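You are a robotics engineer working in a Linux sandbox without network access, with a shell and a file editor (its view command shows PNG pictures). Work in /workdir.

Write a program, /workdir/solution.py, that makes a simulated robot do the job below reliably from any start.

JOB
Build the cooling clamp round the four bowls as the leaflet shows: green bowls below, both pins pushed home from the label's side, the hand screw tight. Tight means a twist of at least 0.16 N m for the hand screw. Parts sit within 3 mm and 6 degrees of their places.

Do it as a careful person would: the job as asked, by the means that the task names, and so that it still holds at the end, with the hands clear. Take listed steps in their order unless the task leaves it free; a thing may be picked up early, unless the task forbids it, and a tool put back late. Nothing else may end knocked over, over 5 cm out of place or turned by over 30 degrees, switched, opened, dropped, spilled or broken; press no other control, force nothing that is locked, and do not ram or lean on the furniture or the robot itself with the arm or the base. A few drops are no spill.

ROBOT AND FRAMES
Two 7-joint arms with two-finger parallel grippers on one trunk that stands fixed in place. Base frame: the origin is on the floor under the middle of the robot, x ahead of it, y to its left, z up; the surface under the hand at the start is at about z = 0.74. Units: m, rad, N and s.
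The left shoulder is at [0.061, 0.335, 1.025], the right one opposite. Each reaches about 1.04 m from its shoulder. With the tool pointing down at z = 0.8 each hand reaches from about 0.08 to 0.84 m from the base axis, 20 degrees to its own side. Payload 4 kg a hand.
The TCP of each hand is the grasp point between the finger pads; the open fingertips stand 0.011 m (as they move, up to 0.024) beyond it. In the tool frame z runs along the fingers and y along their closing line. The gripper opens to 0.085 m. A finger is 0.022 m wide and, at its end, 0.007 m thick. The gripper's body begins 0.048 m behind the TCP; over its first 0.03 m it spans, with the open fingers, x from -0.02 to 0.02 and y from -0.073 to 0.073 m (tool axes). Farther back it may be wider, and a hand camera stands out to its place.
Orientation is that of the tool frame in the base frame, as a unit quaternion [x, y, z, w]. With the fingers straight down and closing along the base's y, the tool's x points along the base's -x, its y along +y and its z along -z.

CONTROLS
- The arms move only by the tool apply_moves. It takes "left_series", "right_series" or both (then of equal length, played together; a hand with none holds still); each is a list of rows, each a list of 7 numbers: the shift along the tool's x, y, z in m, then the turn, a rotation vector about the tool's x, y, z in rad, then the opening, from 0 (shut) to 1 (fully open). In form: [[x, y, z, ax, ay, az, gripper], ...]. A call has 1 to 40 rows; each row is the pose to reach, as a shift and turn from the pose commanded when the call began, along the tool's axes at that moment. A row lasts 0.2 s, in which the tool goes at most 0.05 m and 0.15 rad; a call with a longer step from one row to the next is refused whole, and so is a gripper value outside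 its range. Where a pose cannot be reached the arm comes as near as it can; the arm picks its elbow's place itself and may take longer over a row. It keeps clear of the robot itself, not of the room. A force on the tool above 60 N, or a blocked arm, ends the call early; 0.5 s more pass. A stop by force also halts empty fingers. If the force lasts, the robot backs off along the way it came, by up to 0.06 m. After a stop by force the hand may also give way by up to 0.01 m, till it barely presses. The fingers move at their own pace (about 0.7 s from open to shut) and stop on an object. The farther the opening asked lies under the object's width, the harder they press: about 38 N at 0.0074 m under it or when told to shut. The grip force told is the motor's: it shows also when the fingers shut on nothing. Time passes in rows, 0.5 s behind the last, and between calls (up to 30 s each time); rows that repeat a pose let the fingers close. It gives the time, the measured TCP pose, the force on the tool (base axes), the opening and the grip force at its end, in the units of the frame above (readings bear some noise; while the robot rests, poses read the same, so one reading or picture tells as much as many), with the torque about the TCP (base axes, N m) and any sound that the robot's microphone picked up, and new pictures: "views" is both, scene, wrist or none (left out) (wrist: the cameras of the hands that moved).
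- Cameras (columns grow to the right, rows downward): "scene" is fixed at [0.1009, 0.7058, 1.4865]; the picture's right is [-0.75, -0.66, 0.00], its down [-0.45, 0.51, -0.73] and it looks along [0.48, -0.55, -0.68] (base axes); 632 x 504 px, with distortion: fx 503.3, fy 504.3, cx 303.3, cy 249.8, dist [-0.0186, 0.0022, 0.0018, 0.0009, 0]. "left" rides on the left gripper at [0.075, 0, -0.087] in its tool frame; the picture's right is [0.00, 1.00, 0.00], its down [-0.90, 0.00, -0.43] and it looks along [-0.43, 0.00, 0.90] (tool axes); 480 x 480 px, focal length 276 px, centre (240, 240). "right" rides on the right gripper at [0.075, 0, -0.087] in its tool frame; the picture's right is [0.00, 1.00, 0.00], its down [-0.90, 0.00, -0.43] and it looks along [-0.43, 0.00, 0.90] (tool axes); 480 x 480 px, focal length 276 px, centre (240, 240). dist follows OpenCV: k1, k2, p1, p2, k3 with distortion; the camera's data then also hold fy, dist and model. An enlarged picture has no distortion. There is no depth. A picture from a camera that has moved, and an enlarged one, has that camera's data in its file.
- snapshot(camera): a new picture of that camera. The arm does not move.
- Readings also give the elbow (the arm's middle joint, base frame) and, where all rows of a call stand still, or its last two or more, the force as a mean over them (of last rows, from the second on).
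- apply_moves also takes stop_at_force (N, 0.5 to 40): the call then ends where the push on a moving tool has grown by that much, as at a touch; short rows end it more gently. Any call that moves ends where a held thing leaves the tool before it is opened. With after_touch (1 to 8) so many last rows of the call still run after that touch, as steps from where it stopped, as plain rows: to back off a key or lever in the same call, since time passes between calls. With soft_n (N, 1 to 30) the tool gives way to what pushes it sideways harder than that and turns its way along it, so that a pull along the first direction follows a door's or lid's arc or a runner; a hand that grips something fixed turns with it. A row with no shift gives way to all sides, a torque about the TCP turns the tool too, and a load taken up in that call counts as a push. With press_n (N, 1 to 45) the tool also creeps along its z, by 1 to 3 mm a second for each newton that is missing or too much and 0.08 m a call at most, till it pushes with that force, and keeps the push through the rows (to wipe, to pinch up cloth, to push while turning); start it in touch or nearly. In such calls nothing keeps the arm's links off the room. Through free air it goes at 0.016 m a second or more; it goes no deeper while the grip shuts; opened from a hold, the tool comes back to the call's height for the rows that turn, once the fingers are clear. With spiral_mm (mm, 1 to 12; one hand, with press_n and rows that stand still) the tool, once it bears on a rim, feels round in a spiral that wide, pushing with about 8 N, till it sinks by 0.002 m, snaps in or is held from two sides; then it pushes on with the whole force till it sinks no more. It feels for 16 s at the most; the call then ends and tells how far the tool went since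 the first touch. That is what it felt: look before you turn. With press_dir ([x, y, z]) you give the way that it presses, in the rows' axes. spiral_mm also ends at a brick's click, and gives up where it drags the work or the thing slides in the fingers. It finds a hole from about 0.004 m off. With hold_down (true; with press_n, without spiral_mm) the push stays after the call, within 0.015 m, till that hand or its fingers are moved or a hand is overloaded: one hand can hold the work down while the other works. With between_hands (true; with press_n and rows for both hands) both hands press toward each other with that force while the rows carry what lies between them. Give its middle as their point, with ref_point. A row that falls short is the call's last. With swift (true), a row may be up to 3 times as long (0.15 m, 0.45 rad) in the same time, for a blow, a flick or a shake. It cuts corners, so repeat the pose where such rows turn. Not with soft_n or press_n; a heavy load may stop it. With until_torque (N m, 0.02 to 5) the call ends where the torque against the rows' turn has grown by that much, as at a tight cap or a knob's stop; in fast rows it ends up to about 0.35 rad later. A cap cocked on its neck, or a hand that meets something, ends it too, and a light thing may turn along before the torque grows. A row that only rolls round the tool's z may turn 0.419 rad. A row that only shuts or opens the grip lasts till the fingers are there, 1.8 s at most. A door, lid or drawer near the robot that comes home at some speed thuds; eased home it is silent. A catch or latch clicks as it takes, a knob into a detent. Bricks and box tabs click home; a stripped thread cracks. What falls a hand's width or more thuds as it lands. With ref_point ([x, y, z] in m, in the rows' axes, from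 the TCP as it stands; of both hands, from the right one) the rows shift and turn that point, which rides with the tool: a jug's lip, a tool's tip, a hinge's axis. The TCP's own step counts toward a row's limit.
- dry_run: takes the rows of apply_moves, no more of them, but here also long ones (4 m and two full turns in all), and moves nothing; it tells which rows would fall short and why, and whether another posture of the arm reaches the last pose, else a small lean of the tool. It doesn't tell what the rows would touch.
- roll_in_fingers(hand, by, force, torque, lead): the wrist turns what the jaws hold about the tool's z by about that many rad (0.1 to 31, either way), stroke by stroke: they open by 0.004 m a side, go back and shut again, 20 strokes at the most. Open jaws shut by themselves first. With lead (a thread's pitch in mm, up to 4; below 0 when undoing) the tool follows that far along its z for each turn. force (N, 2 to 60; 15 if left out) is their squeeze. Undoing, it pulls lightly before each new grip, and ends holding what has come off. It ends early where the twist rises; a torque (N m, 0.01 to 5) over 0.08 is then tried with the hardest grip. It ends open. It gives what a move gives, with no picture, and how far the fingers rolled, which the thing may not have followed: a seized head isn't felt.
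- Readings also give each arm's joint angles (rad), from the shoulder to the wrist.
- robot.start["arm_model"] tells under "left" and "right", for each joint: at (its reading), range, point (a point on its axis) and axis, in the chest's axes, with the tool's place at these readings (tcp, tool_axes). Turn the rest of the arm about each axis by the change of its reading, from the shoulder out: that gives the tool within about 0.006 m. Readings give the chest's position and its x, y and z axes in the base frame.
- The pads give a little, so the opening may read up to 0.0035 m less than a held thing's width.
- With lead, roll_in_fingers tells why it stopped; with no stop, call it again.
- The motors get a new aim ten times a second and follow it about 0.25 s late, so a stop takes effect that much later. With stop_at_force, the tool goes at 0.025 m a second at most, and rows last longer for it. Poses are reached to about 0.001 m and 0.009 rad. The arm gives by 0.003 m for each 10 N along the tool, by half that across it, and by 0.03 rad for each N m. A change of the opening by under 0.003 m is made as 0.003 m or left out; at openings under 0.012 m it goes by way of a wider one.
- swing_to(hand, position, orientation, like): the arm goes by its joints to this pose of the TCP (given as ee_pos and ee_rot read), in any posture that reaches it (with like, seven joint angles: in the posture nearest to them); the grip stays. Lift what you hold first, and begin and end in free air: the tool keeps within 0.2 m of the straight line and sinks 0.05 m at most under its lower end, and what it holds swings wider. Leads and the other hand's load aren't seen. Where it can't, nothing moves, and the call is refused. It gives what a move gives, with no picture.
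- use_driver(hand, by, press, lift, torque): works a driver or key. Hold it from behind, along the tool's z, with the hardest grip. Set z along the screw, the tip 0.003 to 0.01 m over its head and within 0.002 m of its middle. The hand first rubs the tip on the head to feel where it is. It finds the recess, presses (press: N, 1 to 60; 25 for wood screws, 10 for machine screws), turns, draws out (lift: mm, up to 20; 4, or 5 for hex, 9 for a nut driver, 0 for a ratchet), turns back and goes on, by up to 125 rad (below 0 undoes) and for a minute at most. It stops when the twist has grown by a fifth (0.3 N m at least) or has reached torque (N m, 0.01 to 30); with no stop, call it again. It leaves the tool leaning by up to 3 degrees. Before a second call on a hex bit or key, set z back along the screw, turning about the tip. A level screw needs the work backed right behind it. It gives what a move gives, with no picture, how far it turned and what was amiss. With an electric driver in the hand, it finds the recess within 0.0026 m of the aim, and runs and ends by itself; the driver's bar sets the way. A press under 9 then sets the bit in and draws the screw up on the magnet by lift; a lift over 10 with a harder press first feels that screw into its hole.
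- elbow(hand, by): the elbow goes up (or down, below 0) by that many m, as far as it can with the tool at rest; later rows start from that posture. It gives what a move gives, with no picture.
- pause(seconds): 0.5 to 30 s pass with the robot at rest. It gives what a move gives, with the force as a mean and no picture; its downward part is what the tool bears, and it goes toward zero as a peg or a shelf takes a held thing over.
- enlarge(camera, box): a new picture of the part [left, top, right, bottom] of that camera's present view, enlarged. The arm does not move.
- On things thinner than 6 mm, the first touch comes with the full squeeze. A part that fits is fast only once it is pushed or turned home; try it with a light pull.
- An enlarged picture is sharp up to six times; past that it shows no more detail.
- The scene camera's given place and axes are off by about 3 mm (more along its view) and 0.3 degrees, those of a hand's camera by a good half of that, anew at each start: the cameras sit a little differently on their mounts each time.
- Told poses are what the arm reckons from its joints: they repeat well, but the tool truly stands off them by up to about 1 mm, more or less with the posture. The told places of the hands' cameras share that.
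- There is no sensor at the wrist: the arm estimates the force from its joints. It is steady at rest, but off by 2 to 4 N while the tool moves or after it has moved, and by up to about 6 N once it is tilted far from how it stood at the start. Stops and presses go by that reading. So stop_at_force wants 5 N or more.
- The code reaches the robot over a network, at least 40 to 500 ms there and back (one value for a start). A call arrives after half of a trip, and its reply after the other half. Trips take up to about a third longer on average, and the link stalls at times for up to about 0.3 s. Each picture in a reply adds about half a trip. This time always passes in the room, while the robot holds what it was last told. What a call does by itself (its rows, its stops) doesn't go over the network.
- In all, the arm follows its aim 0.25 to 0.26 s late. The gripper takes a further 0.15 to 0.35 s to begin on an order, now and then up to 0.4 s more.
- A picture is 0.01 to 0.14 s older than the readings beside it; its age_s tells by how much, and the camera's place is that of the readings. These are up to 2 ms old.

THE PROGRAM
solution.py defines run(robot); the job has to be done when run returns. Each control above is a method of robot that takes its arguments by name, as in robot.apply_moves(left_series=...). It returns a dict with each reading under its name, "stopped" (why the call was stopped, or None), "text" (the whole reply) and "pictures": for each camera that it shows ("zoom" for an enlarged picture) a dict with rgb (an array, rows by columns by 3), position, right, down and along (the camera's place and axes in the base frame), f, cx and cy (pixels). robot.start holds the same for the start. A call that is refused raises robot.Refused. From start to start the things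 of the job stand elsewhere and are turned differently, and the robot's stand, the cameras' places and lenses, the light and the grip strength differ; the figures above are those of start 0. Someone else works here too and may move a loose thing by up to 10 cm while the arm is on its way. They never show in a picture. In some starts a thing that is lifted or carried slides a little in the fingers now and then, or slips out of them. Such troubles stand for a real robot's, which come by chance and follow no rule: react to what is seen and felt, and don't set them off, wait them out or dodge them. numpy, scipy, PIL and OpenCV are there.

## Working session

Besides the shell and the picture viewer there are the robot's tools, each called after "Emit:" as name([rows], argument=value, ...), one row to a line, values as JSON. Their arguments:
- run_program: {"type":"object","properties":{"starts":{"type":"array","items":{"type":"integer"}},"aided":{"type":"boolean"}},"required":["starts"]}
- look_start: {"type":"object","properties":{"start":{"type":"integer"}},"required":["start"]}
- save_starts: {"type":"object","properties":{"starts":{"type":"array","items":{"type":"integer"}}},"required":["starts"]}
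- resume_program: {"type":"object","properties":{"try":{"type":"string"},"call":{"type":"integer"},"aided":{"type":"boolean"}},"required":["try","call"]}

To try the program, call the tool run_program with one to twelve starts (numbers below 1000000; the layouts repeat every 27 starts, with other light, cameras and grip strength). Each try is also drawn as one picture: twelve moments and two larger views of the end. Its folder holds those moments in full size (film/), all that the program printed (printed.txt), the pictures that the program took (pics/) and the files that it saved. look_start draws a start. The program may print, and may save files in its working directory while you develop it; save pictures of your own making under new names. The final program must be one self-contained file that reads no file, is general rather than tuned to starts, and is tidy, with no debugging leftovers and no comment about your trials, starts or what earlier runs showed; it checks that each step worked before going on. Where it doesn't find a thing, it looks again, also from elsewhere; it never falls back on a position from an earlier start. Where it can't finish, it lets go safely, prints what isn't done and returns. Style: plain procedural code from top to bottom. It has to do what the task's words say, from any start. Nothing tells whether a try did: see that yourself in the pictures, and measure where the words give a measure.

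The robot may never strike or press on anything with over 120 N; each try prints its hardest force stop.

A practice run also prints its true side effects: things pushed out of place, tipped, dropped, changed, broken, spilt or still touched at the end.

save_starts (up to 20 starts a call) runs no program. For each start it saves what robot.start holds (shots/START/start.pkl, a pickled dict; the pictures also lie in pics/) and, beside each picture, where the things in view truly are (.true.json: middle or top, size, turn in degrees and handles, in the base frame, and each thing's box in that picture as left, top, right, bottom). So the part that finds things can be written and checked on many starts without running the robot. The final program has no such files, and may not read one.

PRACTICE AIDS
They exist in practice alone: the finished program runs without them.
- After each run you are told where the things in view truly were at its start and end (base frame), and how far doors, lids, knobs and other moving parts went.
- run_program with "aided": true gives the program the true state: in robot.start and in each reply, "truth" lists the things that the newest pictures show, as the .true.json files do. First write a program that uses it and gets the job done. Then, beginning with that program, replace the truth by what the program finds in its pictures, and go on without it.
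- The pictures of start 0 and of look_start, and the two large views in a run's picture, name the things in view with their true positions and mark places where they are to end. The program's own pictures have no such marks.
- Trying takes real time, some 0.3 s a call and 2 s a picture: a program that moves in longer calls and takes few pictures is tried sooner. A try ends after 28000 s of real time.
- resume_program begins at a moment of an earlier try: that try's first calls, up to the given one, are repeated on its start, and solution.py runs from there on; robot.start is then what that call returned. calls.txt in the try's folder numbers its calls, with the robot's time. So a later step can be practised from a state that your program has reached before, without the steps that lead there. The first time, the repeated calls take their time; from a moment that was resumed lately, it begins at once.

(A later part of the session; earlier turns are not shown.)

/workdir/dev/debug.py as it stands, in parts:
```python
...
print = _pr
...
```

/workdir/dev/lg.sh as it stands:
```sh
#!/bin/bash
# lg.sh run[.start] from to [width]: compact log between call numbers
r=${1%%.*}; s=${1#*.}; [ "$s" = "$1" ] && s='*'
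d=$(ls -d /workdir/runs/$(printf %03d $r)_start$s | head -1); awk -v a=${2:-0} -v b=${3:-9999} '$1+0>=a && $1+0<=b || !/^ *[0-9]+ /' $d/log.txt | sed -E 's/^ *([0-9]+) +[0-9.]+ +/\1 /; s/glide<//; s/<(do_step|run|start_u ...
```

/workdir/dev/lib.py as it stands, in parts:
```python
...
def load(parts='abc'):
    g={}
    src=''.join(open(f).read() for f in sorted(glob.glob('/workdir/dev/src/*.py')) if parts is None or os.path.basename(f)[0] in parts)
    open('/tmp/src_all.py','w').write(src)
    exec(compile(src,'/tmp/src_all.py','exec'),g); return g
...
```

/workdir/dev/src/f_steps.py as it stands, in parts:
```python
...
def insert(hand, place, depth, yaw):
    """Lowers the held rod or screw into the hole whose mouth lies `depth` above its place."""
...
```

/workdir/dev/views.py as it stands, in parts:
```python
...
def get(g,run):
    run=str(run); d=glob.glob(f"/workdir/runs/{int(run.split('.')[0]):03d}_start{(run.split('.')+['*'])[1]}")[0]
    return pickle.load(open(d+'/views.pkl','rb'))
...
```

```bash
cd /workdir; grep "===== [a-qs-z]\|PRINT" runs/019_start1/log.txt | tr '\n' ';' | sed 's/=====//g'; echo; dev/lg.sh 19.1 372 410 170 | grep -v "^[0-9]* [RL] settle"
```

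```text
145  231.3  bowl 1;179  300.1  bowl 2;212  365.0  bowl 3;245  425.5  bowl 4;291  521.7  former;319  573.6  yoke;400  716.8  left pin;442  796.4  hand screw;468  841.6  tightening;
372 R set_gap<fetch 4 [482.2 -104.6 781.7] yaw 0 F [1.8 -0.9 2.2] gap 12.7/30  
373 R fetch 7 [482.3 -104.6 821.7] yaw 0 F [2.1 -0.2 -1.3] gap 12.7/30  
375 R travel<hover 12 [450.2 -23.7 882.4] yaw 0 F [1 0.1 0.7] gap 12.7/30 J[0.3 0.6 -0.8 1.9 1.2 0.9 1.3] 
377 fit pin measure_load<hover v [123] sup 0.91 moved [0.1 -0.2 0.6] 0.8deg tilt 90.9 err [0.4 0.4 0.2] truth [487 -24 868] y-90 t1
377 fit pin measure_load<hover v [123] sup 0.91 moved [0.2 -0.2 0.6] 0.9deg tilt 91.1 err [0.5 0.4 0.2] truth [487 -24 868] y-90 t1
377 fit pin measure_load<hover v [123] sup 0.91 moved [1.6 -0.1 0] 2.5deg tilt 92.7 err [1.9 0.4 0.1] truth [487 -24 868] y-90 t1
377 fit base update_base<hover v [122] sup 0.91 moved [-0.4 1.3 -0.5] 0.2deg err [-0.2 -0.1 0.6] truth [545 80 815] y-90 t0
378 L travel<hold_clamp 20 [543.2 90.3 899.5] yaw 90 F [0.9 2.1 0.1] gap 52.5/0 J[0.2 0.6 0.1 1.6 -0.7 0.9 1.9] 
381 L hold_clamp 7 [545.3 90.1 870.5] yaw 90 F [0.6 0 2.4] gap 52.5/0  
382 L set_gap<hold_clamp 4 [545.2 90.1 870.3] yaw 90 F [1.3 0.2 0.5] gap 32/30  
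383 L hold_clamp 6 [545.3 90.2 870.2] yaw 90 F [-2.4 1.8 15.7] gap 32/30  
386 fit pin measure_load v [124] sup 0.95 moved [0.1 0.3 0.1] 0.2deg tilt 90 err [0.2 0.5 0.4] truth [493 -22 863] y-90 t0
386 fit pin measure_load v [124] sup 0.95 moved [0.6 0.3 -0.2] 0.3deg tilt 90.1 err [0.7 0.5 0.2] truth [493 -22 863] y-90 t0
386 fit pin measure_load v [124] sup 0.95 moved [1.1 0.3 -0.5] 0.4deg tilt 90.3 err [1.3 0.5 -0.1] truth [493 -22 863] y-90 t0
387 fit base update_base v [125] sup 0.95 moved [-0.1 0.4 -0.1] err [-0.3 0.3 0.5] truth [545 80 815] y-90 t0
389 R put_pin 24 [518.5 -21 876.6] yaw 1 F [-18.4 -5 2.3] gap 12.7/30  
390 R set_gap<let_go 4 [518.5 -21 876.7] yaw 1 F [0 -1.8 -0.4] gap 26.8/0  
391 R let_go 5 [513 -21.7 907] yaw 0 F [1.1 -1 -0.5] gap 26.8/0  
392 L release_clamp 6 [549.9 90.7 867.9] yaw 91 F [8.5 -3.1 -2.5] gap 32/30  
393 L set_gap<release_clamp 4 [549.7 90.6 868.3] yaw 92 F [1.2 -0.1 0] gap 51.5/0  
394 L release_clamp 6 [545.2 90.3 909] yaw 90 F [0.5 0.4 -1.6] gap 51.5/0  
395 L travel<park 20 [519.7 459.6 1032.8] yaw 45 F [0.4 -1.8 -0.2] gap 51.5/0 J[-0.1 0.4 0.2 1.4 -0.1 1.4 2.7] 
396 R inspect 2 [513 -22.1 932.4] yaw 0 F [2.2 -1.2 -0.6] gap 26.8/0  
398 R travel<inspect 18 [579.6 -71.2 911.4] yaw -45 F [2 -0.8 -0.9] gap 85.3/0 J[-0 1 -0.9 1 0.4 1.5 1.7] 
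399 fit base update_base<inspect v [126] sup 0.79 moved [5.2 -0.5 -1] 1.8deg err [-0 -1.2 -0.4] truth [550 81 815] y-88 t0
400 fit pin inspect v [127] sup 0.96 moved [-0.3 1.4 0.6] 0.6deg tilt 90 err [-0.7 0.1 0.1] truth [554 -21 862] y-89 t0
400 ===== result right pin True
400 ===== left pin
401 R travel<go_to_lookout 14 [599.7 -189.8 1052.3] yaw -90 F [0.5 -1.1 -1] gap 85.3/0 J[-0.1 0.7 -0.7 1 0.5 1.6 1] 
403 fit pin measure<confirm<search<fetch v [129] sup 0.81 moved [-0.2 -0.3 0.4] 0.4deg tilt 90.3 err [-1.3 -1.4 -0.7] truth [519 -170 767] y-90 t0
405 L travel<fetch 25 [476.4 -68.2 903.5] yaw 4 F [1.4 0.8 0.9] gap 31.7/0 J[1 0.6 0.1 1.6 0.4 0.7 1.9] 
406 L travel<fetch 5 [470.4 -125.4 890.3] yaw -1 F [1.7 0.6 1] gap 31.7/0 J[1.1 0.7 0.1 1.5 0.5 0.8 1.8] 
408 L travel<fetch 6 [481 -170.1 862.6] yaw -1 F [0.6 -0.9 1.1] gap 31.7/0 J[1.1 0.8 0.1 1.3 0.5 0.8 1.8] 
409 fit pin measure<fetch v [131] sup 0.98 moved [2.4 0.1 -1.2] 1.3deg tilt 90.7 err [1.2 -0.9 -1.8] truth [519 -170 767] y-90 t0
409 fit pin measure<fetch v [130, 131] sup 0.99 moved [-1 0 1.3] 0.6deg tilt 90.2 err [0.2 -0.9 -0.6] truth [519 -170 767] y-90 t0
410 L fetch 4 [465.5 -171.7 817.9] yaw -0 F [1.6 -0.6 0.9] gap 31.7/0  
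```

View /workdir/runs/019_start1/film.png

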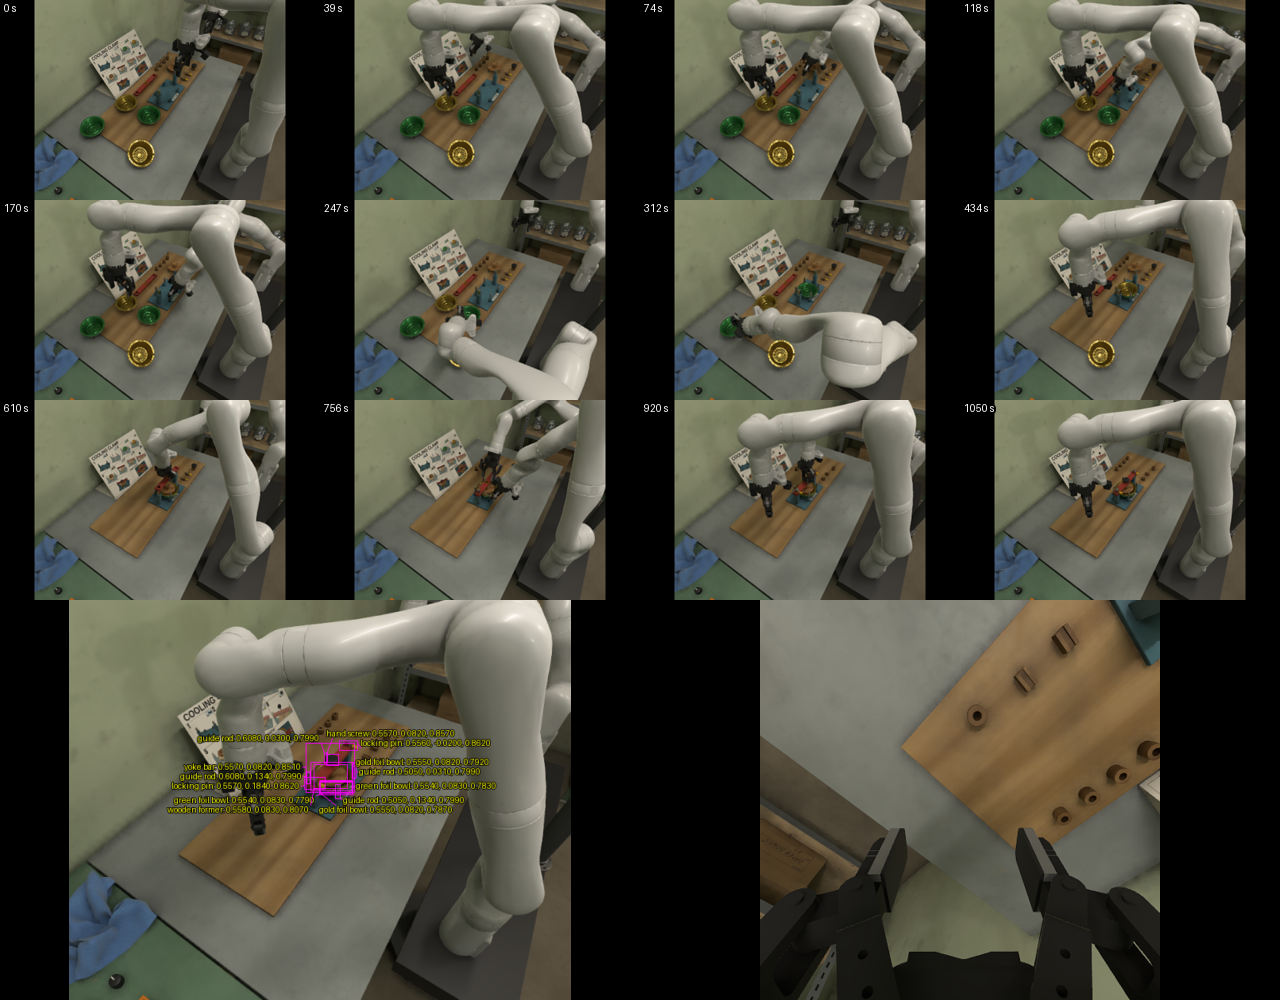

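```bash
cd /workdir; dev/lg.sh 19.1 470 483 330 | grep -v "^[0-9]* [RL] settle\|fit"; for s in 1 2 3 4; do echo "-- $s"; grep -E "lower|feel_for|PRINT|[RL] glide<put_pin" runs/019_start$s/log.txt | grep -v "insert<put_rod\|put_rod" | sed -E 's/^ *([0-9]+) +[0-9.]+ +/\1 /; s/glide<//; s/<(do_step|run)//g; s/yaw [-0-9]+ //; s/gap.*\/[0-9]+//' | cut -c1-130; done
```

```text
471 R travel<tighten_screw 21 [557 81.6 934.1] yaw -90 F [2.5 -1.1 -0.8] gap 60.1/0 J[0.5 1 -0.7 0.8 0.6 1.5 0.6] 
477 R tighten_screw 0 [556.8 81.4 891.4] yaw 60 F [0.9 -1 -0.2] gap 58/0 J[0.8 0.9 0.4 0.9 -0.3 1.3 -2.6] !! ['fingers rolled: 16.232', 'strokes: 6']
478 R tighten_screw 0 [557 81.6 888.4] yaw 50 F [1.6 -3.2 0.6] gap 58/0 J[0.9 1 0.5 0.9 -0.4 1.4 -2.8] !! ['fingers rolled: 12.741', 'strokes: 5']
479 R tighten_screw 0 [556.9 81.2 887.2] yaw -208 F [1.6 -2.1 -1.2] gap 58/0 J[0.7 0.9 0.1 0.9 -0.1 1.3 -1.1] !! ['fingers rolled: 8.308', 'strokes: 5', 'stopped: the twist at the wrist rose to the torque asked for']
480 R set_gap<tighten_screw 4 [556.9 81.2 887.2] yaw -208 F [1.6 -2.1 -1.2] gap 61.9/0  
481 R tighten_screw 7 [557.1 81.8 937.4] yaw -208 F [1.7 -2.2 -1.7] gap 61.9/0  
481 ===== result tightening True
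482 R travel<park 25 [525.6 -236.4 1016.8] yaw -71 F [1.8 0 -1.9] gap 61.9/0 J[-0.1 0.5 -0.4 1.4 0.2 1.3 1.5] 
483 R travel<park 7 [520 -298.3 1032] yaw -45 F [1 0.1 -0.6] gap 61.9/0 J[-0.3 0.4 -0.5 1.4 0.2 1.4 2.1] 
483 END real 1852 cpu 16 views 147
-- 1
44 R lower<insert 17 [595.6 29.0 830.5] F [0.2 -3.0 5.0]   
75 R lower<insert 16 [595.6 131.3 827.7] F [2.6 -0.6 0.5]   
106 R lower<insert 16 [492.8 131.7 828.9] F [0.5 -1.7 2.6]   
138 R lower<insert 17 [493.8 28.6 829.0] F [0.9 -1.2 5.2]   
170 L lower<put_bowl 27 [483.0 67.8 801.3] F [0.2 -0.8 1.8]   
203 L lower<put_bowl 16 [482.7 69.4 825.1] F [1.3 -0.7 3.3]   
236 L lower<put_bowl 14 [485.0 66.8 825.0] F [1.4 -0.8 1.5]   
282 L lower<put_bowl 12 [483.9 66.9 831.6] F [0.9 -2.2 2.1]   
312 R lower<put_former 16 [545.5 80.7 835.4] F [1.7 -2.9 7.3]   
344 L lower<put_yoke 21 [545.6 85.9 902.5] F [0.2 -0.3 -1.1]   !! ["stopped in row 6 (left hand): the force on the tool changed by
350 L lower<put_yoke 21 [546.0 85.7 902.9] F [0.2 -0.6 -2.6]   !! ["stopped in row 6 (left hand): the force on the tool changed by
351 L feel_for_hole<put_yoke 5 [545.4 86.9 871.3] F [1.4 1.2 -0.5]   !! ['the left tool went since the first touch: [-0.0005, 0.00
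389 R put_pin 24 [518.5 -21.0 876.6] F [-18.4 -5.0 2.3]   
431 L put_pin 24 [521.3 182.3 875.9] F [-17.6 0.6 5.7]   
466 R lower<insert 11 [559.4 81.8 893.0] F [4.5 -1.8 3.6]   
-- 2
45 R lower<insert 16 [596.1 28.2 828.0] F [2.6 2.1 0.4]   
75 R lower<insert 17 [596.4 131.7 829.4] F [1.9 1.5 1.2]   
107 R lower<insert 16 [494.2 132.1 827.7] F [-0.3 -2.8 2.8]   
128 PRINT rod 4: the rod is not in the fingers
153 R lower<insert 16 [493.5 28.3 828.5] F [-1.4 -3.3 1.4]   
185 L lower<put_bowl 27 [485.2 67.8 799.2] F [0.7 0.3 1.4]   
218 L lower<put_bowl 16 [482.0 69.3 822.7] F [0.4 -0.5 -0.2]   
249 L lower<put_bowl 14 [483.2 69.0 825.5] F [0.3 0.0 0.1]   
280 L lower<put_bowl 12 [484.3 68.2 829.3] F [-1.0 -0.8 0.9]   
311 R lower<put_former 16 [545.2 80.5 834.4] F [-1.0 0.3 3.6]   
332 PRINT yoke: the yoke is not in the fingers
355 L lower<put_yoke 22 [543.9 87.9 869.6] F [0.4 2.7 3.5]   
392 R put_pin 24 [521.1 -21.4 876.2] F [-16.2 -4.1 2.0]   
435 L put_pin 24 [522.4 182.6 875.6] F [-16.4 1.0 5.2]   
471 R lower<insert 11 [559.2 81.6 893.7] F [0.7 -1.9 -0.3]   
-- 3
45 R lower<insert 16 [596.3 127.6 830.2] F [3.1 1.2 2.0]   
77 R lower<insert 16 [595.6 231.1 827.9] F [0.9 0.8 0.5]   
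108 R lower<insert 17 [493.6 231.6 828.9] F [2.2 1.2 2.9]   
141 R lower<insert 17 [493.4 128.4 829.3] F [0.3 -0.6 2.4]   
174 L lower<put_bowl 27 [488.0 168.5 799.6] F [2.2 -1.1 2.0]   
209 L lower<put_bowl 16 [484.7 168.2 823.4] F [1.0 -0.4 1.1]   
242 L lower<put_bowl 15 [483.5 172.9 826.6] F [3.0 -0.3 2.5]   
274 L lower<put_bowl 12 [485.2 172.3 831.9] F [0.8 -0.7 1.5]   
305 R lower<put_former 16 [544.8 180.0 834.9] F [0.2 1.0 4.5]   
336 L lower<put_yoke 22 [546.5 189.0 871.7] F [0.5 -0.1 -0.4]   !! ["stopped in row 22 (left hand): the force on the tool changed 
360 PRINT right pin: the pin is not in the fingers
364 PRINT right pin: no hand gets there
396 R put_pin 24 [515.5 78.6 877.1] F [-20.1 -5.6 5.1]   
410 PRINT left pin: no hand gets there
413 PRINT left pin: no hand gets there
416 PRINT left pin: no hand gets there
419 PRINT left pin: no hand gets there
419 PRINT not done: left pin
-- 4
42 R lower<insert 16 [596.0 77.7 829.4] F [-1.9 1.0 3.9]   
72 R lower<insert 16 [596.2 180.6 828.7] F [-0.5 0.7 1.2]   
105 R lower<insert 17 [493.5 180.6 828.5] F [-1.6 -1.2 0.8]   
135 R lower<insert 17 [493.1 77.0 828.4] F [1.0 2.7 0.9]   
166 L lower<put_bowl 27 [483.0 121.8 801.6] F [-1.5 -0.3 2.9]   
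199 L lower<put_bowl 16 [486.7 117.4 821.1] F [0.2 -0.2 2.8]   
233 L lower<put_bowl 14 [483.4 120.6 828.0] F [-0.9 -1.0 -0.4]   
266 L lower<put_bowl 12 [484.4 117.1 831.5] F [1.3 -0.8 2.0]   
297 R lower<put_former 16 [546.4 129.8 833.2] F [-0.7 -0.9 2.1]   
328 L lower<put_yoke 21 [545.0 139.5 869.7] F [-0.7 -1.3 3.5]   
365 R put_pin 24 [518.7 28.1 878.2] F [-15.6 -4.1 2.5]   
408 L put_pin 24 [519.8 231.8 876.2] F [-21.5 -0.9 7.0]   
444 R lower<insert 11 [557.8 129.8 894.0] F [1.3 0.1 2.3]   
```

```bash
cd /workdir; dev/lg.sh 19.2 125 128 220; echo; dev/lg.sh 19.2 329 338 220 | grep -v settle; echo; dev/lg.sh 19.3 357 372 220 | grep -v settle; echo; dev/lg.sh 19.1 333 357 200 | grep -v "settle"
```

```text
125 R settle<fetch 2 [723.2 -260.2 849.5] yaw 0 F [-1.2 -0.4 -0.4] gap 32.4/0  
126 R fetch 9 [734.3 -259.9 819.3] yaw -0 F [-0.1 -0.6 1.1] gap 32.4/0  
127 R set_gap<fetch 4 [734.3 -259.9 819.7] yaw 0 F [0.4 -1.5 1.3] gap 9.9/31  
128 R fetch 7 [734.3 -259.6 860.1] yaw 0 F [0.8 0.2 0.3] gap 0/24  !! ['stopped in row 7 (right hand): the held thing left the tool; the commanded pose is now the measured one']
128 PRINT rod 4: the rod is not in the fingers

330 L fetch 9 [710.1 88.3 776.8] yaw 90 F [-0.2 0.4 -0.2] gap 54.1/0  
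331 L set_gap<fetch 4 [710.1 88.5 777.3] yaw 90 F [-0.4 1.2 1.6] gap 32/32  
332 L fetch 7 [709.6 89.2 807] yaw 90 F [0.3 0.2 -0.7] gap 0/26  !! ['stopped in row 5 (left hand): the held thing left the tool; the commanded pose is now the measured one']
332 PRINT yoke: the yoke is not in the fingers
333 L travel<go_to_lookout 15 [564.5 79.2 1052.1] yaw 90 F [0.8 0.4 -1.1] gap 85.1/0 J[0.6 0.6 0.4 1 -0.2 1.6 1.2] 
335 fit yoke measure<confirm<take_stock<search v [111] sup 1.00 moved [0.4 0.7 -0.3] 0.1deg err [-2.6 0.7 -0.3] truth [711 80 759] y-90 t0
336 fit yoke measure<confirm<search<fetch v [112] sup 1.00 moved [0.1 0 -0.3] err [-2.5 0.8 -0.5] truth [711 80 759] y-90 t0
338 L travel<fetch 13 [664.9 154.5 860.7] yaw 90 F [0.9 0.7 -0.5] gap 54.5/0 J[0.2 0.9 0.2 1.2 -0.6 1.2 1.8] 

357 R set_gap<fetch 4 [482.5 -6 780.4] yaw 0 F [-0.1 2.3 -1.4] gap 12.9/32  
358 R fetch 7 [482.4 -6.5 820.4] yaw 0 F [0.1 1 -1.7] gap 12.9/33  
360 R travel<hover 12 [464.3 44.2 909.8] yaw 0 F [-0.1 0.3 0.5] gap 0/26 J[0.6 0.6 -0.5 1.7 0.9 0.9 1.6] !! ['heard: thud', 'stopped in row 8 (right hand): the held thing left the tool; the commanded pose is now the meas
360 PRINT right pin: the pin is not in the fingers
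361 R travel<go_to_lookout 23 [596.1 -90.5 1051.7] yaw -90 F [-0.3 1.7 0.3] gap 85.1/0 J[0.3 0.7 -0.3 0.8 0.2 1.6 1.1] 
363 fit pin measure<confirm<take_stock<search v [117] sup 0.88 moved [-0.8 -1 -1.6] 4.1deg tilt 90 err [-0.2 -2.4 6.4] truth [504 35 757] y-79 t134
364 fit pin measure<confirm<search<fetch v [118] sup 0.89 moved [-0.1 0.2 -1.2] 0.3deg tilt 89.7 err [-0.3 -2.2 5.1] truth [504 35 757] y-79 t134
364 PRINT right pin: no hand gets there
365 R travel<go_to_lookout 9 [567.3 49.9 1051.6] yaw -90 F [0.6 -0.5 -0.2] gap 85.1/0 J[0.6 0.9 -0.3 0.4 0.2 1.8 0.9] 
367 fit pin measure<confirm<search<fetch v [120] sup 0.50 moved [-0.4 1.7 -0.2] 3.9deg tilt 89.7 err [-1 0.6 4.9] truth [504 35 757] y-79 t134
368 fit pin measure<confirm<search<fetch v [121] sup 0.81 moved [0.2 -0.3 0.9] 1.6deg tilt 90.8 err [-1.5 -1.8 -0.2] truth [519 -70 767] y-90 t0
370 R travel<fetch 23 [466.9 -27.1 890.7] yaw 1 F [0.2 1.9 0.3] gap 31.8/0 J[0.6 0.5 -0.4 1.9 0.9 0.7 1.6] 
372 R travel<fetch 6 [480 -72.3 862.7] yaw 1 F [0 1.1 -0.2] gap 31.8/0 J[0.5 0.5 -0.3 2 1.1 0.5 1.5] 

333 L set_gap<fetch 4 [710 86.9 779.9] yaw 90 F [-0.4 1.4 2.3] gap 32/30  
334 L fetch 7 [710.1 87.2 819.1] yaw 90 F [2.5 0.9 -5.2] gap 32/30  
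336 L travel<hover 16 [499.1 87.6 916.4] yaw 90 F [2.7 0.6 -0.8] gap 32/29 J[0.3 0.5 0.1 1.7 -0.6 0.9 1.7] 
338 fit yoke measure_load<hover v [113] sup 0.87 moved [-0.2 0.8 0.4] 0.4deg tilt 0.4 err [-0.1 -0.6 1.3] truth [499 81 896] y-90 t0
338 fit yoke measure_load<hover v [113] sup 0.88 moved [-0.2 0.9 0.4] 0.5deg tilt 0.5 err [-0.1 -0.6 1.2] truth [499 81 896] y-90 t0
338 fit yoke measure_load<hover v [113] sup 0.86 moved [-0.2 1 0.2] 0.6deg tilt 0.5 err [-0.1 -0.5 1.1] truth [499 81 896] y-90 t0
338 fit base update_base<hover v [112] sup 1.00 moved [1.7 -1 0] 0.5deg err [0.9 -1.6 -0.2] truth [545 80 815] y-90 t0
341 fit yoke measure_load v [114] sup 0.94 moved [0.3 -0.1 0.1] 0.1deg tilt 0.3 err [0.1 -1.2 1.3] truth [546 79 892] y-91 t0
341 fit yoke measure_load v [114] sup 0.97 moved [0.3 -0.2 0.3] 0.2deg tilt 0.4 err [0.1 -1.2 1.4] truth [546 79 892] y-91 t0
341 fit yoke measure_load v [114] sup 0.97 moved [0.3 -0.2 0.3] 0.2deg tilt 0.5 err [0.1 -1.3 1.5] truth [546 79 892] y-91 t0
344 L lower 21 [545.6 85.9 902.5] yaw 90 F [0.2 -0.3 -1.1] gap 32/30  !! ["stopped in row 6 (left hand): the force on the tool changed by as much as was asked; the commanded pose now lies on the row's
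345 L put_yoke 4 [547.1 85.3 912.3] yaw 90 F [0.1 0 -4.5] gap 32/30  
347 fit yoke measure_load v [115] sup 0.88 moved [-0.1 0.1 -0.1] 0.2deg tilt 0.2 err [-0.3 -0.5 1.1] truth [546 79 892] y-90 t0
347 fit yoke measure_load v [115] sup 0.89 moved [-0.1 0.2 -0.1] 0.2deg tilt 0.1 err [-0.3 -0.5 1] truth [546 79 892] y-90 t0
347 fit yoke measure_load v [115] sup 0.87 moved [-0.1 0.2 -0.2] 0.2deg tilt 0.1 err [-0.3 -0.5 1] truth [546 79 892] y-90 t0
350 L lower 21 [546 85.7 902.9] yaw 90 F [0.2 -0.6 -2.6] gap 32/29  !! ["stopped in row 6 (left hand): the force on the tool changed by as much as was asked; the commanded pose now lies on the row's l
351 L feel_for_hole 5 [545.4 86.9 871.3] yaw 90 F [1.4 1.2 -0.5] gap 32/30  !! ['the left tool went since the first touch: [-0.0005, 0.0011, -0.0314]', 'stopped in row 5 (left hand): it sank and bears
352 L set_gap<let_go 4 [545.5 86.8 871.3] yaw 90 F [1.3 1.1 1.8] gap 45.5/0  
353 L let_go 5 [546 87.4 901.3] yaw 90 F [0.1 1.6 -0.7] gap 45.5/0  
354 L inspect 2 [545.8 87.2 926.3] yaw 90 F [-0.3 1.2 0.2] gap 45.5/0  
356 L travel<inspect 6 [544.9 146.6 960.4] yaw 90 F [0.9 -0.8 -0.1] gap 85.3/0 J[0.3 0.5 0.2 1.5 -0.5 1.1 1.7] 
357 fit base update_base<inspect v [116] sup 0.97 moved [-0.7 0.1 1.3] 0.4deg err [0.2 -1.4 1.1] truth [545 80 815] y-90 t0
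```

```bash
cd /workdir; cat > /tmp/t.py <<'E'
import sys; sys.path.insert(0,'/workdir/dev')
from views import *
g=load(None)
for s in (1,2,3,4):
    V=get(g,f'19.{s}'); print('--',s); last=None
    for i,r in enumerate(V):
        T=r['truth'] or []
        B=[t for t in T if t['name']=='clamp base']
        if not B or 'inspect' not in r['who'] and 'hover' not in r['who'] and 'tight' not in r['who']: continue
        b=np.array(B[0]['centre']); o=[]
        for t in sorted(T,key=lambda t:t['centre'][2]):
            d=(np.array(t['centre'])-b)*1000
            if ('bowl' in t['name'] or 'former' in t['name']) and np.hypot(*d[:2])<15 and d[2]<0: o.append('%.0f,%.0f,%.0f/%s'%(d[0],d[1],d[2]+53,t['tilt']))
        if o and o!=last: print(r['call'],r['who'].split('<')[1][:4],r['who'].split('<')[2],' '.join(o))
        last=o or last
print(T[0])
E
python3 /tmp/t.py
```

```text
-- 1
178 insp put_bowl -1,-2,17/0
211 insp put_bowl 0,-2,17/0 0,-2,22/1
244 insp put_bowl -2,1,17/0 -2,1,22/0 -2,1,26/0
290 insp put_bowl -3,1,17/0 -3,0,21/0 -3,0,26/0 -3,0,31/1
309 hove put_former -3,1,17/0 -3,0,21/0 -2,0,26/0 -3,0,31/1
318 insp put_former -2,1,17/0 -2,1,21/0 -2,0,25/0 -2,0,30/0 1,1,46/0
357 insp put_yoke -2,1,17/0 -2,1,21/0 -2,0,25/0 -2,0,30/1 1,1,45/1
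399 insp put_pin -2,0,17/0 -2,0,21/0 -1,0,25/0 -2,-1,30/1 1,0,45/1
441 insp put_pin -3,1,17/0 -3,0,21/0 -2,0,25/0 -2,0,30/1 0,1,45/1
-- 2
193 insp put_bowl 0,-1,17/0
226 insp put_bowl 1,-1,17/0 -2,-1,25/5
244 hove put_bowl 1,-1,17/0 -2,-1,24/5
257 insp put_bowl -3,0,17/0 -3,0,22/0 -3,0,27/0
288 insp put_bowl -1,-1,17/0 -1,-1,22/1 -1,0,27/1 0,0,31/1
317 insp put_former 0,0,17/0 0,0,22/0 0,0,26/0 0,0,30/0 0,1,45/0
402 insp put_pin 0,-1,17/0 0,-1,22/0 0,-1,26/0 1,-1,30/0 1,0,45/0
445 insp put_pin 0,0,17/0 -1,0,22/0 -1,0,26/0 0,0,30/0 0,1,45/0
477 tigh do_step -1,0,17/0 -1,0,22/1 -1,0,26/1 0,0,30/1 0,1,45/1
-- 3
182 insp put_bowl 0,-1,17/0
217 insp put_bowl -1,-1,17/0 -1,-1,22/0
250 insp put_bowl -2,0,17/0 -2,0,22/0 -2,0,27/1
282 insp put_bowl -3,0,17/0 -3,0,22/1 -2,0,27/1 -2,1,31/1
301 hove put_former -3,0,17/0 -3,0,22/1 -2,0,26/1 -2,1,31/1
311 insp put_former -2,1,17/0 -2,1,21/0 -2,1,26/0 -2,1,30/0 0,0,45/0
406 insp put_pin -2,1,17/0 -2,1,21/0 -2,1,25/0 -2,1,30/0 0,0,45/0
-- 4
174 insp put_bowl 1,-1,17/0
207 insp put_bowl -3,-2,17/0 -3,-1,21/0
241 insp put_bowl -3,-1,17/0 -2,-1,21/0 -3,-1,25/0
274 insp put_bowl -2,-1,17/0 -2,-1,21/0 -2,-1,25/0 -2,-1,30/0
303 insp put_former -2,0,17/0 -2,0,21/0 -1,0,25/0 -1,0,29/0 1,1,44/0
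418 insp put_pin -2,0,17/0 -2,0,21/0 -2,0,25/0 -1,0,29/0 1,1,44/0
{'name': 'guide rod', 'centre': [0.607, 0.08, 0.799], 'size': [0.01, 0.01, 0.075], 'yaw': -90.0, 'tilt': 0, 'foot_top_z': [0.762, 0.837]}
```

```bash
cd /workdir; dev/lg.sh 19.1 245 266 170 | grep -v settle; grep -h "fit.*inspect" runs/019*/log.txt | grep -v "fit base\|fit rod" | awk '{print $4,$5}' | sort | uniq -c; grep -h "swing\|untangle" runs/019*/log.txt | cut -c1-170 | head -8; grep -h "fit.*measure_load" runs/019*/log.txt | awk '{for(i=1;i<=NF;i++) if($i=="sup" && $(i+1)<0.75) print}' | cut -c1-200 | head -20
```

```text
245 fit gold bowl inspect v [83] sup 1.00 moved [-1.3 1.5 -0] 0.8deg tilt 0.8 err [0.5 -1.4 0.5] truth [543 81 788] y-55 t0
245 ===== result bowl 3 True
245 ===== bowl 4
246 L travel<park 18 [520.5 458.9 1032] yaw 45 F [-0.3 -0.7 -0.1] gap 85.3/0 J[-0.1 0.4 0.3 1.4 -0.1 1.4 2.8] 
247 R travel<go_to_lookout 11 [594.9 -192 1051.6] yaw -90 F [1.6 -1.4 -2.3] gap 85.3/0 J[-0 0.7 -0.7 1 0.4 1.6 1.1] 
249 L travel<go_to_lookout 19 [564.4 78 1049.3] yaw 90 F [0.3 1.4 0.8] gap 85.3/0 J[0.6 0.6 0.4 1 -0.2 1.6 1.2] 
251 L travel<go_to_lookout 18 [595.5 418.5 1053.2] yaw 90 F [-0.2 -0.5 0.3] gap 85.3/0 J[0 0.6 0.4 1.1 -0.2 1.5 1.9] 
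253 R travel<go_to_lookout 9 [594.4 -331.8 1052.7] yaw -90 F [2.2 -0.4 -1.9] gap 85.3/0 J[-0.3 0.6 -0.7 1.1 0.4 1.6 1.3] 
255 L travel<go_to_lookout 9 [594.6 548.2 1052] yaw 90 F [0.1 -1.5 0.7] gap 85.3/0 J[-0.2 0.7 0.4 0.9 -0.3 1.6 2.1] 
257 R travel<go_to_lookout 15 [565.4 -51.9 1052.4] yaw -90 F [1.6 -3.3 -0.9] gap 85.3/0 J[0.2 0.8 -0.7 0.9 0.4 1.6 0.8] 
259 R travel<park 14 [520.6 -301.8 1031.9] yaw -45 F [0.5 0 -1.4] gap 85.3/0 J[-0.5 0.5 -1 1.4 0.4 1.4 1.9] 
260 L travel<go_to_lookout 16 [565.5 258.2 1052] yaw 90 F [-0.2 0.6 -0.8] gap 85.3/0 J[0.4 0.5 0.4 1.2 -0.2 1.5 1.6] 
262 fit gold bowl measure<confirm<take_stock<search v [91] sup 0.70 moved [5.8 1.4 1.9] 12.5deg tilt 12.5 err [-1.9 -6.3 4.3] truth [445 508 767] y33 t16
263 fit gold bowl measure<confirm<search<fetch v [92] sup 1.00 moved [1.4 1.1 -3.8] 4.0deg tilt 16.3 err [0.5 -5.6 0.8] truth [445 508 767] y33 t16
265 L travel<fetch 21 [358.5 589.6 873.2] yaw 45 F [1.1 -0.8 1] gap 26/0 J[-2.1 1.5 -1.4 2 0.5 0.8 3.1] 
      4 former inspect<put_former<do_step<run
      8 gold bowl
      8 green bowl
      7 pin inspect<put_pin<do_step<run
      4 yoke inspect<put_yoke<do_step<run
174  287.9 L glide<untangle<inspect 7 [448.7 61.5 1022.1] yaw 100 F [1.0 0.0 1.4] gap 22.9/0  
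175  295.7 L untangle<inspect<put_bowl 0 [480.2 61.2 1052.3] yaw 60 F [0.3 0.3 -0.8] gap 22.9/0 J[0.8 0.5 0.4 1.3 -0.2 1.4 1.7] 
207  350.5 L glide<untangle<inspect 6 [447.4 63.8 1022.7] yaw 100 F [1.8 -1.8 -1.5] gap 21.6/0  
208  360.4 L untangle<inspect<put_bowl 0 [480.2 64.0 1052.0] yaw 60 F [1.1 -1.1 -0.4] gap 21.6/0 J[0.8 0.5 0.3 1.3 -0.1 1.4 1.6] 
240  412.2 L glide<untangle<inspect 6 [451.6 60.9 1022.2] yaw 100 F [1.4 -1.8 1.0] gap 22.9/0  
241  420.8 L untangle<inspect<put_bowl 0 [480.1 60.2 1052.5] yaw 60 F [-0.1 -0.8 -0.9] gap 22.9/0 J[0.8 0.5 0.3 1.2 -0.1 1.4 1.6] 
286  508.9 L glide<untangle<inspect 6 [449.8 60.6 1022.0] yaw 99 F [1.1 -1.2 0.1] gap 21.3/0  
287  517.1 L untangle<inspect<put_bowl 0 [480.1 61.2 1051.9] yaw 60 F [0.5 -0.9 -0.9] gap 21.3/0 J[0.8 0.5 0.3 1.2 -0.1 1.4 1.6] 
 38   51.2    fit rod measure_load<hover<insert<put_rod v [22] sup 0.74 moved [-9.7 -2.2 0.8] 5.4deg tilt 5.2 err [-5.3 -1.1 -1.9] truth [595 30 837] y-80 t0
179  261.7    fit green bowl measure_load<hover<put_bowl<do_step v [67] sup 0.64 moved [0.7 0.7 1.5] 1.3deg tilt 1.2 err [3.0 -1.3 -1.9] truth [543 82 868] y-38 t2
161  224.1    fit green bowl measure_load<hover<put_bowl<do_step v [61] sup 0.61 moved [-0.8 -1.2 -1.4] 3.1deg tilt 2.9 err [-1.7 2.4 2.2] truth [545 124 859] y-34 t2
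194  282.4    fit green bowl measure_load<hover<put_bowl<do_step v [70] sup 0.67 moved [0.3 0.6 0.6] 1.0deg tilt 1.2 err [2.6 -0.6 -0.1] truth [544 132 865] y52 t3
```

```bash
cd /workdir; grep -h "fit.*inspect" runs/019*/log.txt | grep -v "fit base\|fit rod" | sed -E 's/.*fit ([a-z ]+) inspect.*sup ([0-9.]+).*tilt ([0-9.]+) err (\[[^]]*\]).*/\1 \2 \4/' | sort | tr '\n' ';'; python3 dev/views.py 19.3:117 19.3:119 19.1:90 19.1:116 19.1:124 19.1:125 19.1:127 19.1:146 k=0.72 cols=4
```

```text
former 1.00 [-0.0 -0.5 0.8];former 1.00 [-0.6 -0.8 0.8];former 1.00 [-0.6 -0.9 1.5];former 1.00 [0.1 -1.0 1.4];gold bowl 0.97 [-0.9 -0.4 -0.7];gold bowl 0.98 [-0.2 0.4 -1.1];gold bowl 0.98 [0.4 -1.6 0.5];gold bowl 1.00 [-0.5 -0.1 -1.2];gold bowl 1.00 [0.4 0.4 -0.3];gold bowl 1.00 [0.5 -1.4 0.5];gold bowl 1.00 [1.0 0.4 0.4];gold bowl 1.00 [1.4 -0.0 0.3];green bowl 0.85 [-0.3 1.0 -1.6];green bowl 0.88 [0.2 0.5 -0.3];green bowl 0.91 [0.8 0.0 0.9];green bowl 0.94 [-0.2 0.9 -1.6];green bowl 0.97 [1.2 0.1 0.6];green bowl 0.98 [-0.3 0.5 -1.8];green bowl 0.98 [0.6 -0.4 -0.4];green bowl 0.98 [1.7 0.8 0.1];pin 0.85 [-0.4 -0.7 0.3];pin 0.96 [-0.7 -0.2 1.0];pin 0.96 [-0.7 0.1 0.1];pin 0.98 [-0.8 -0.9 0.4];pin 0.98 [0.1 0.1 0.1];pin 1.00 [-0.0 -0.4 -0.0];pin 1.00 [-0.8 -0.9 -0.7];yoke 0.90 [-0.9 0.0 2.2];yoke 0.93 [0.1 0.8 1.6];yoke 0.93 [1.1 0.0 3.1];yoke 0.99 [0.7 -0.8 2.7];
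```

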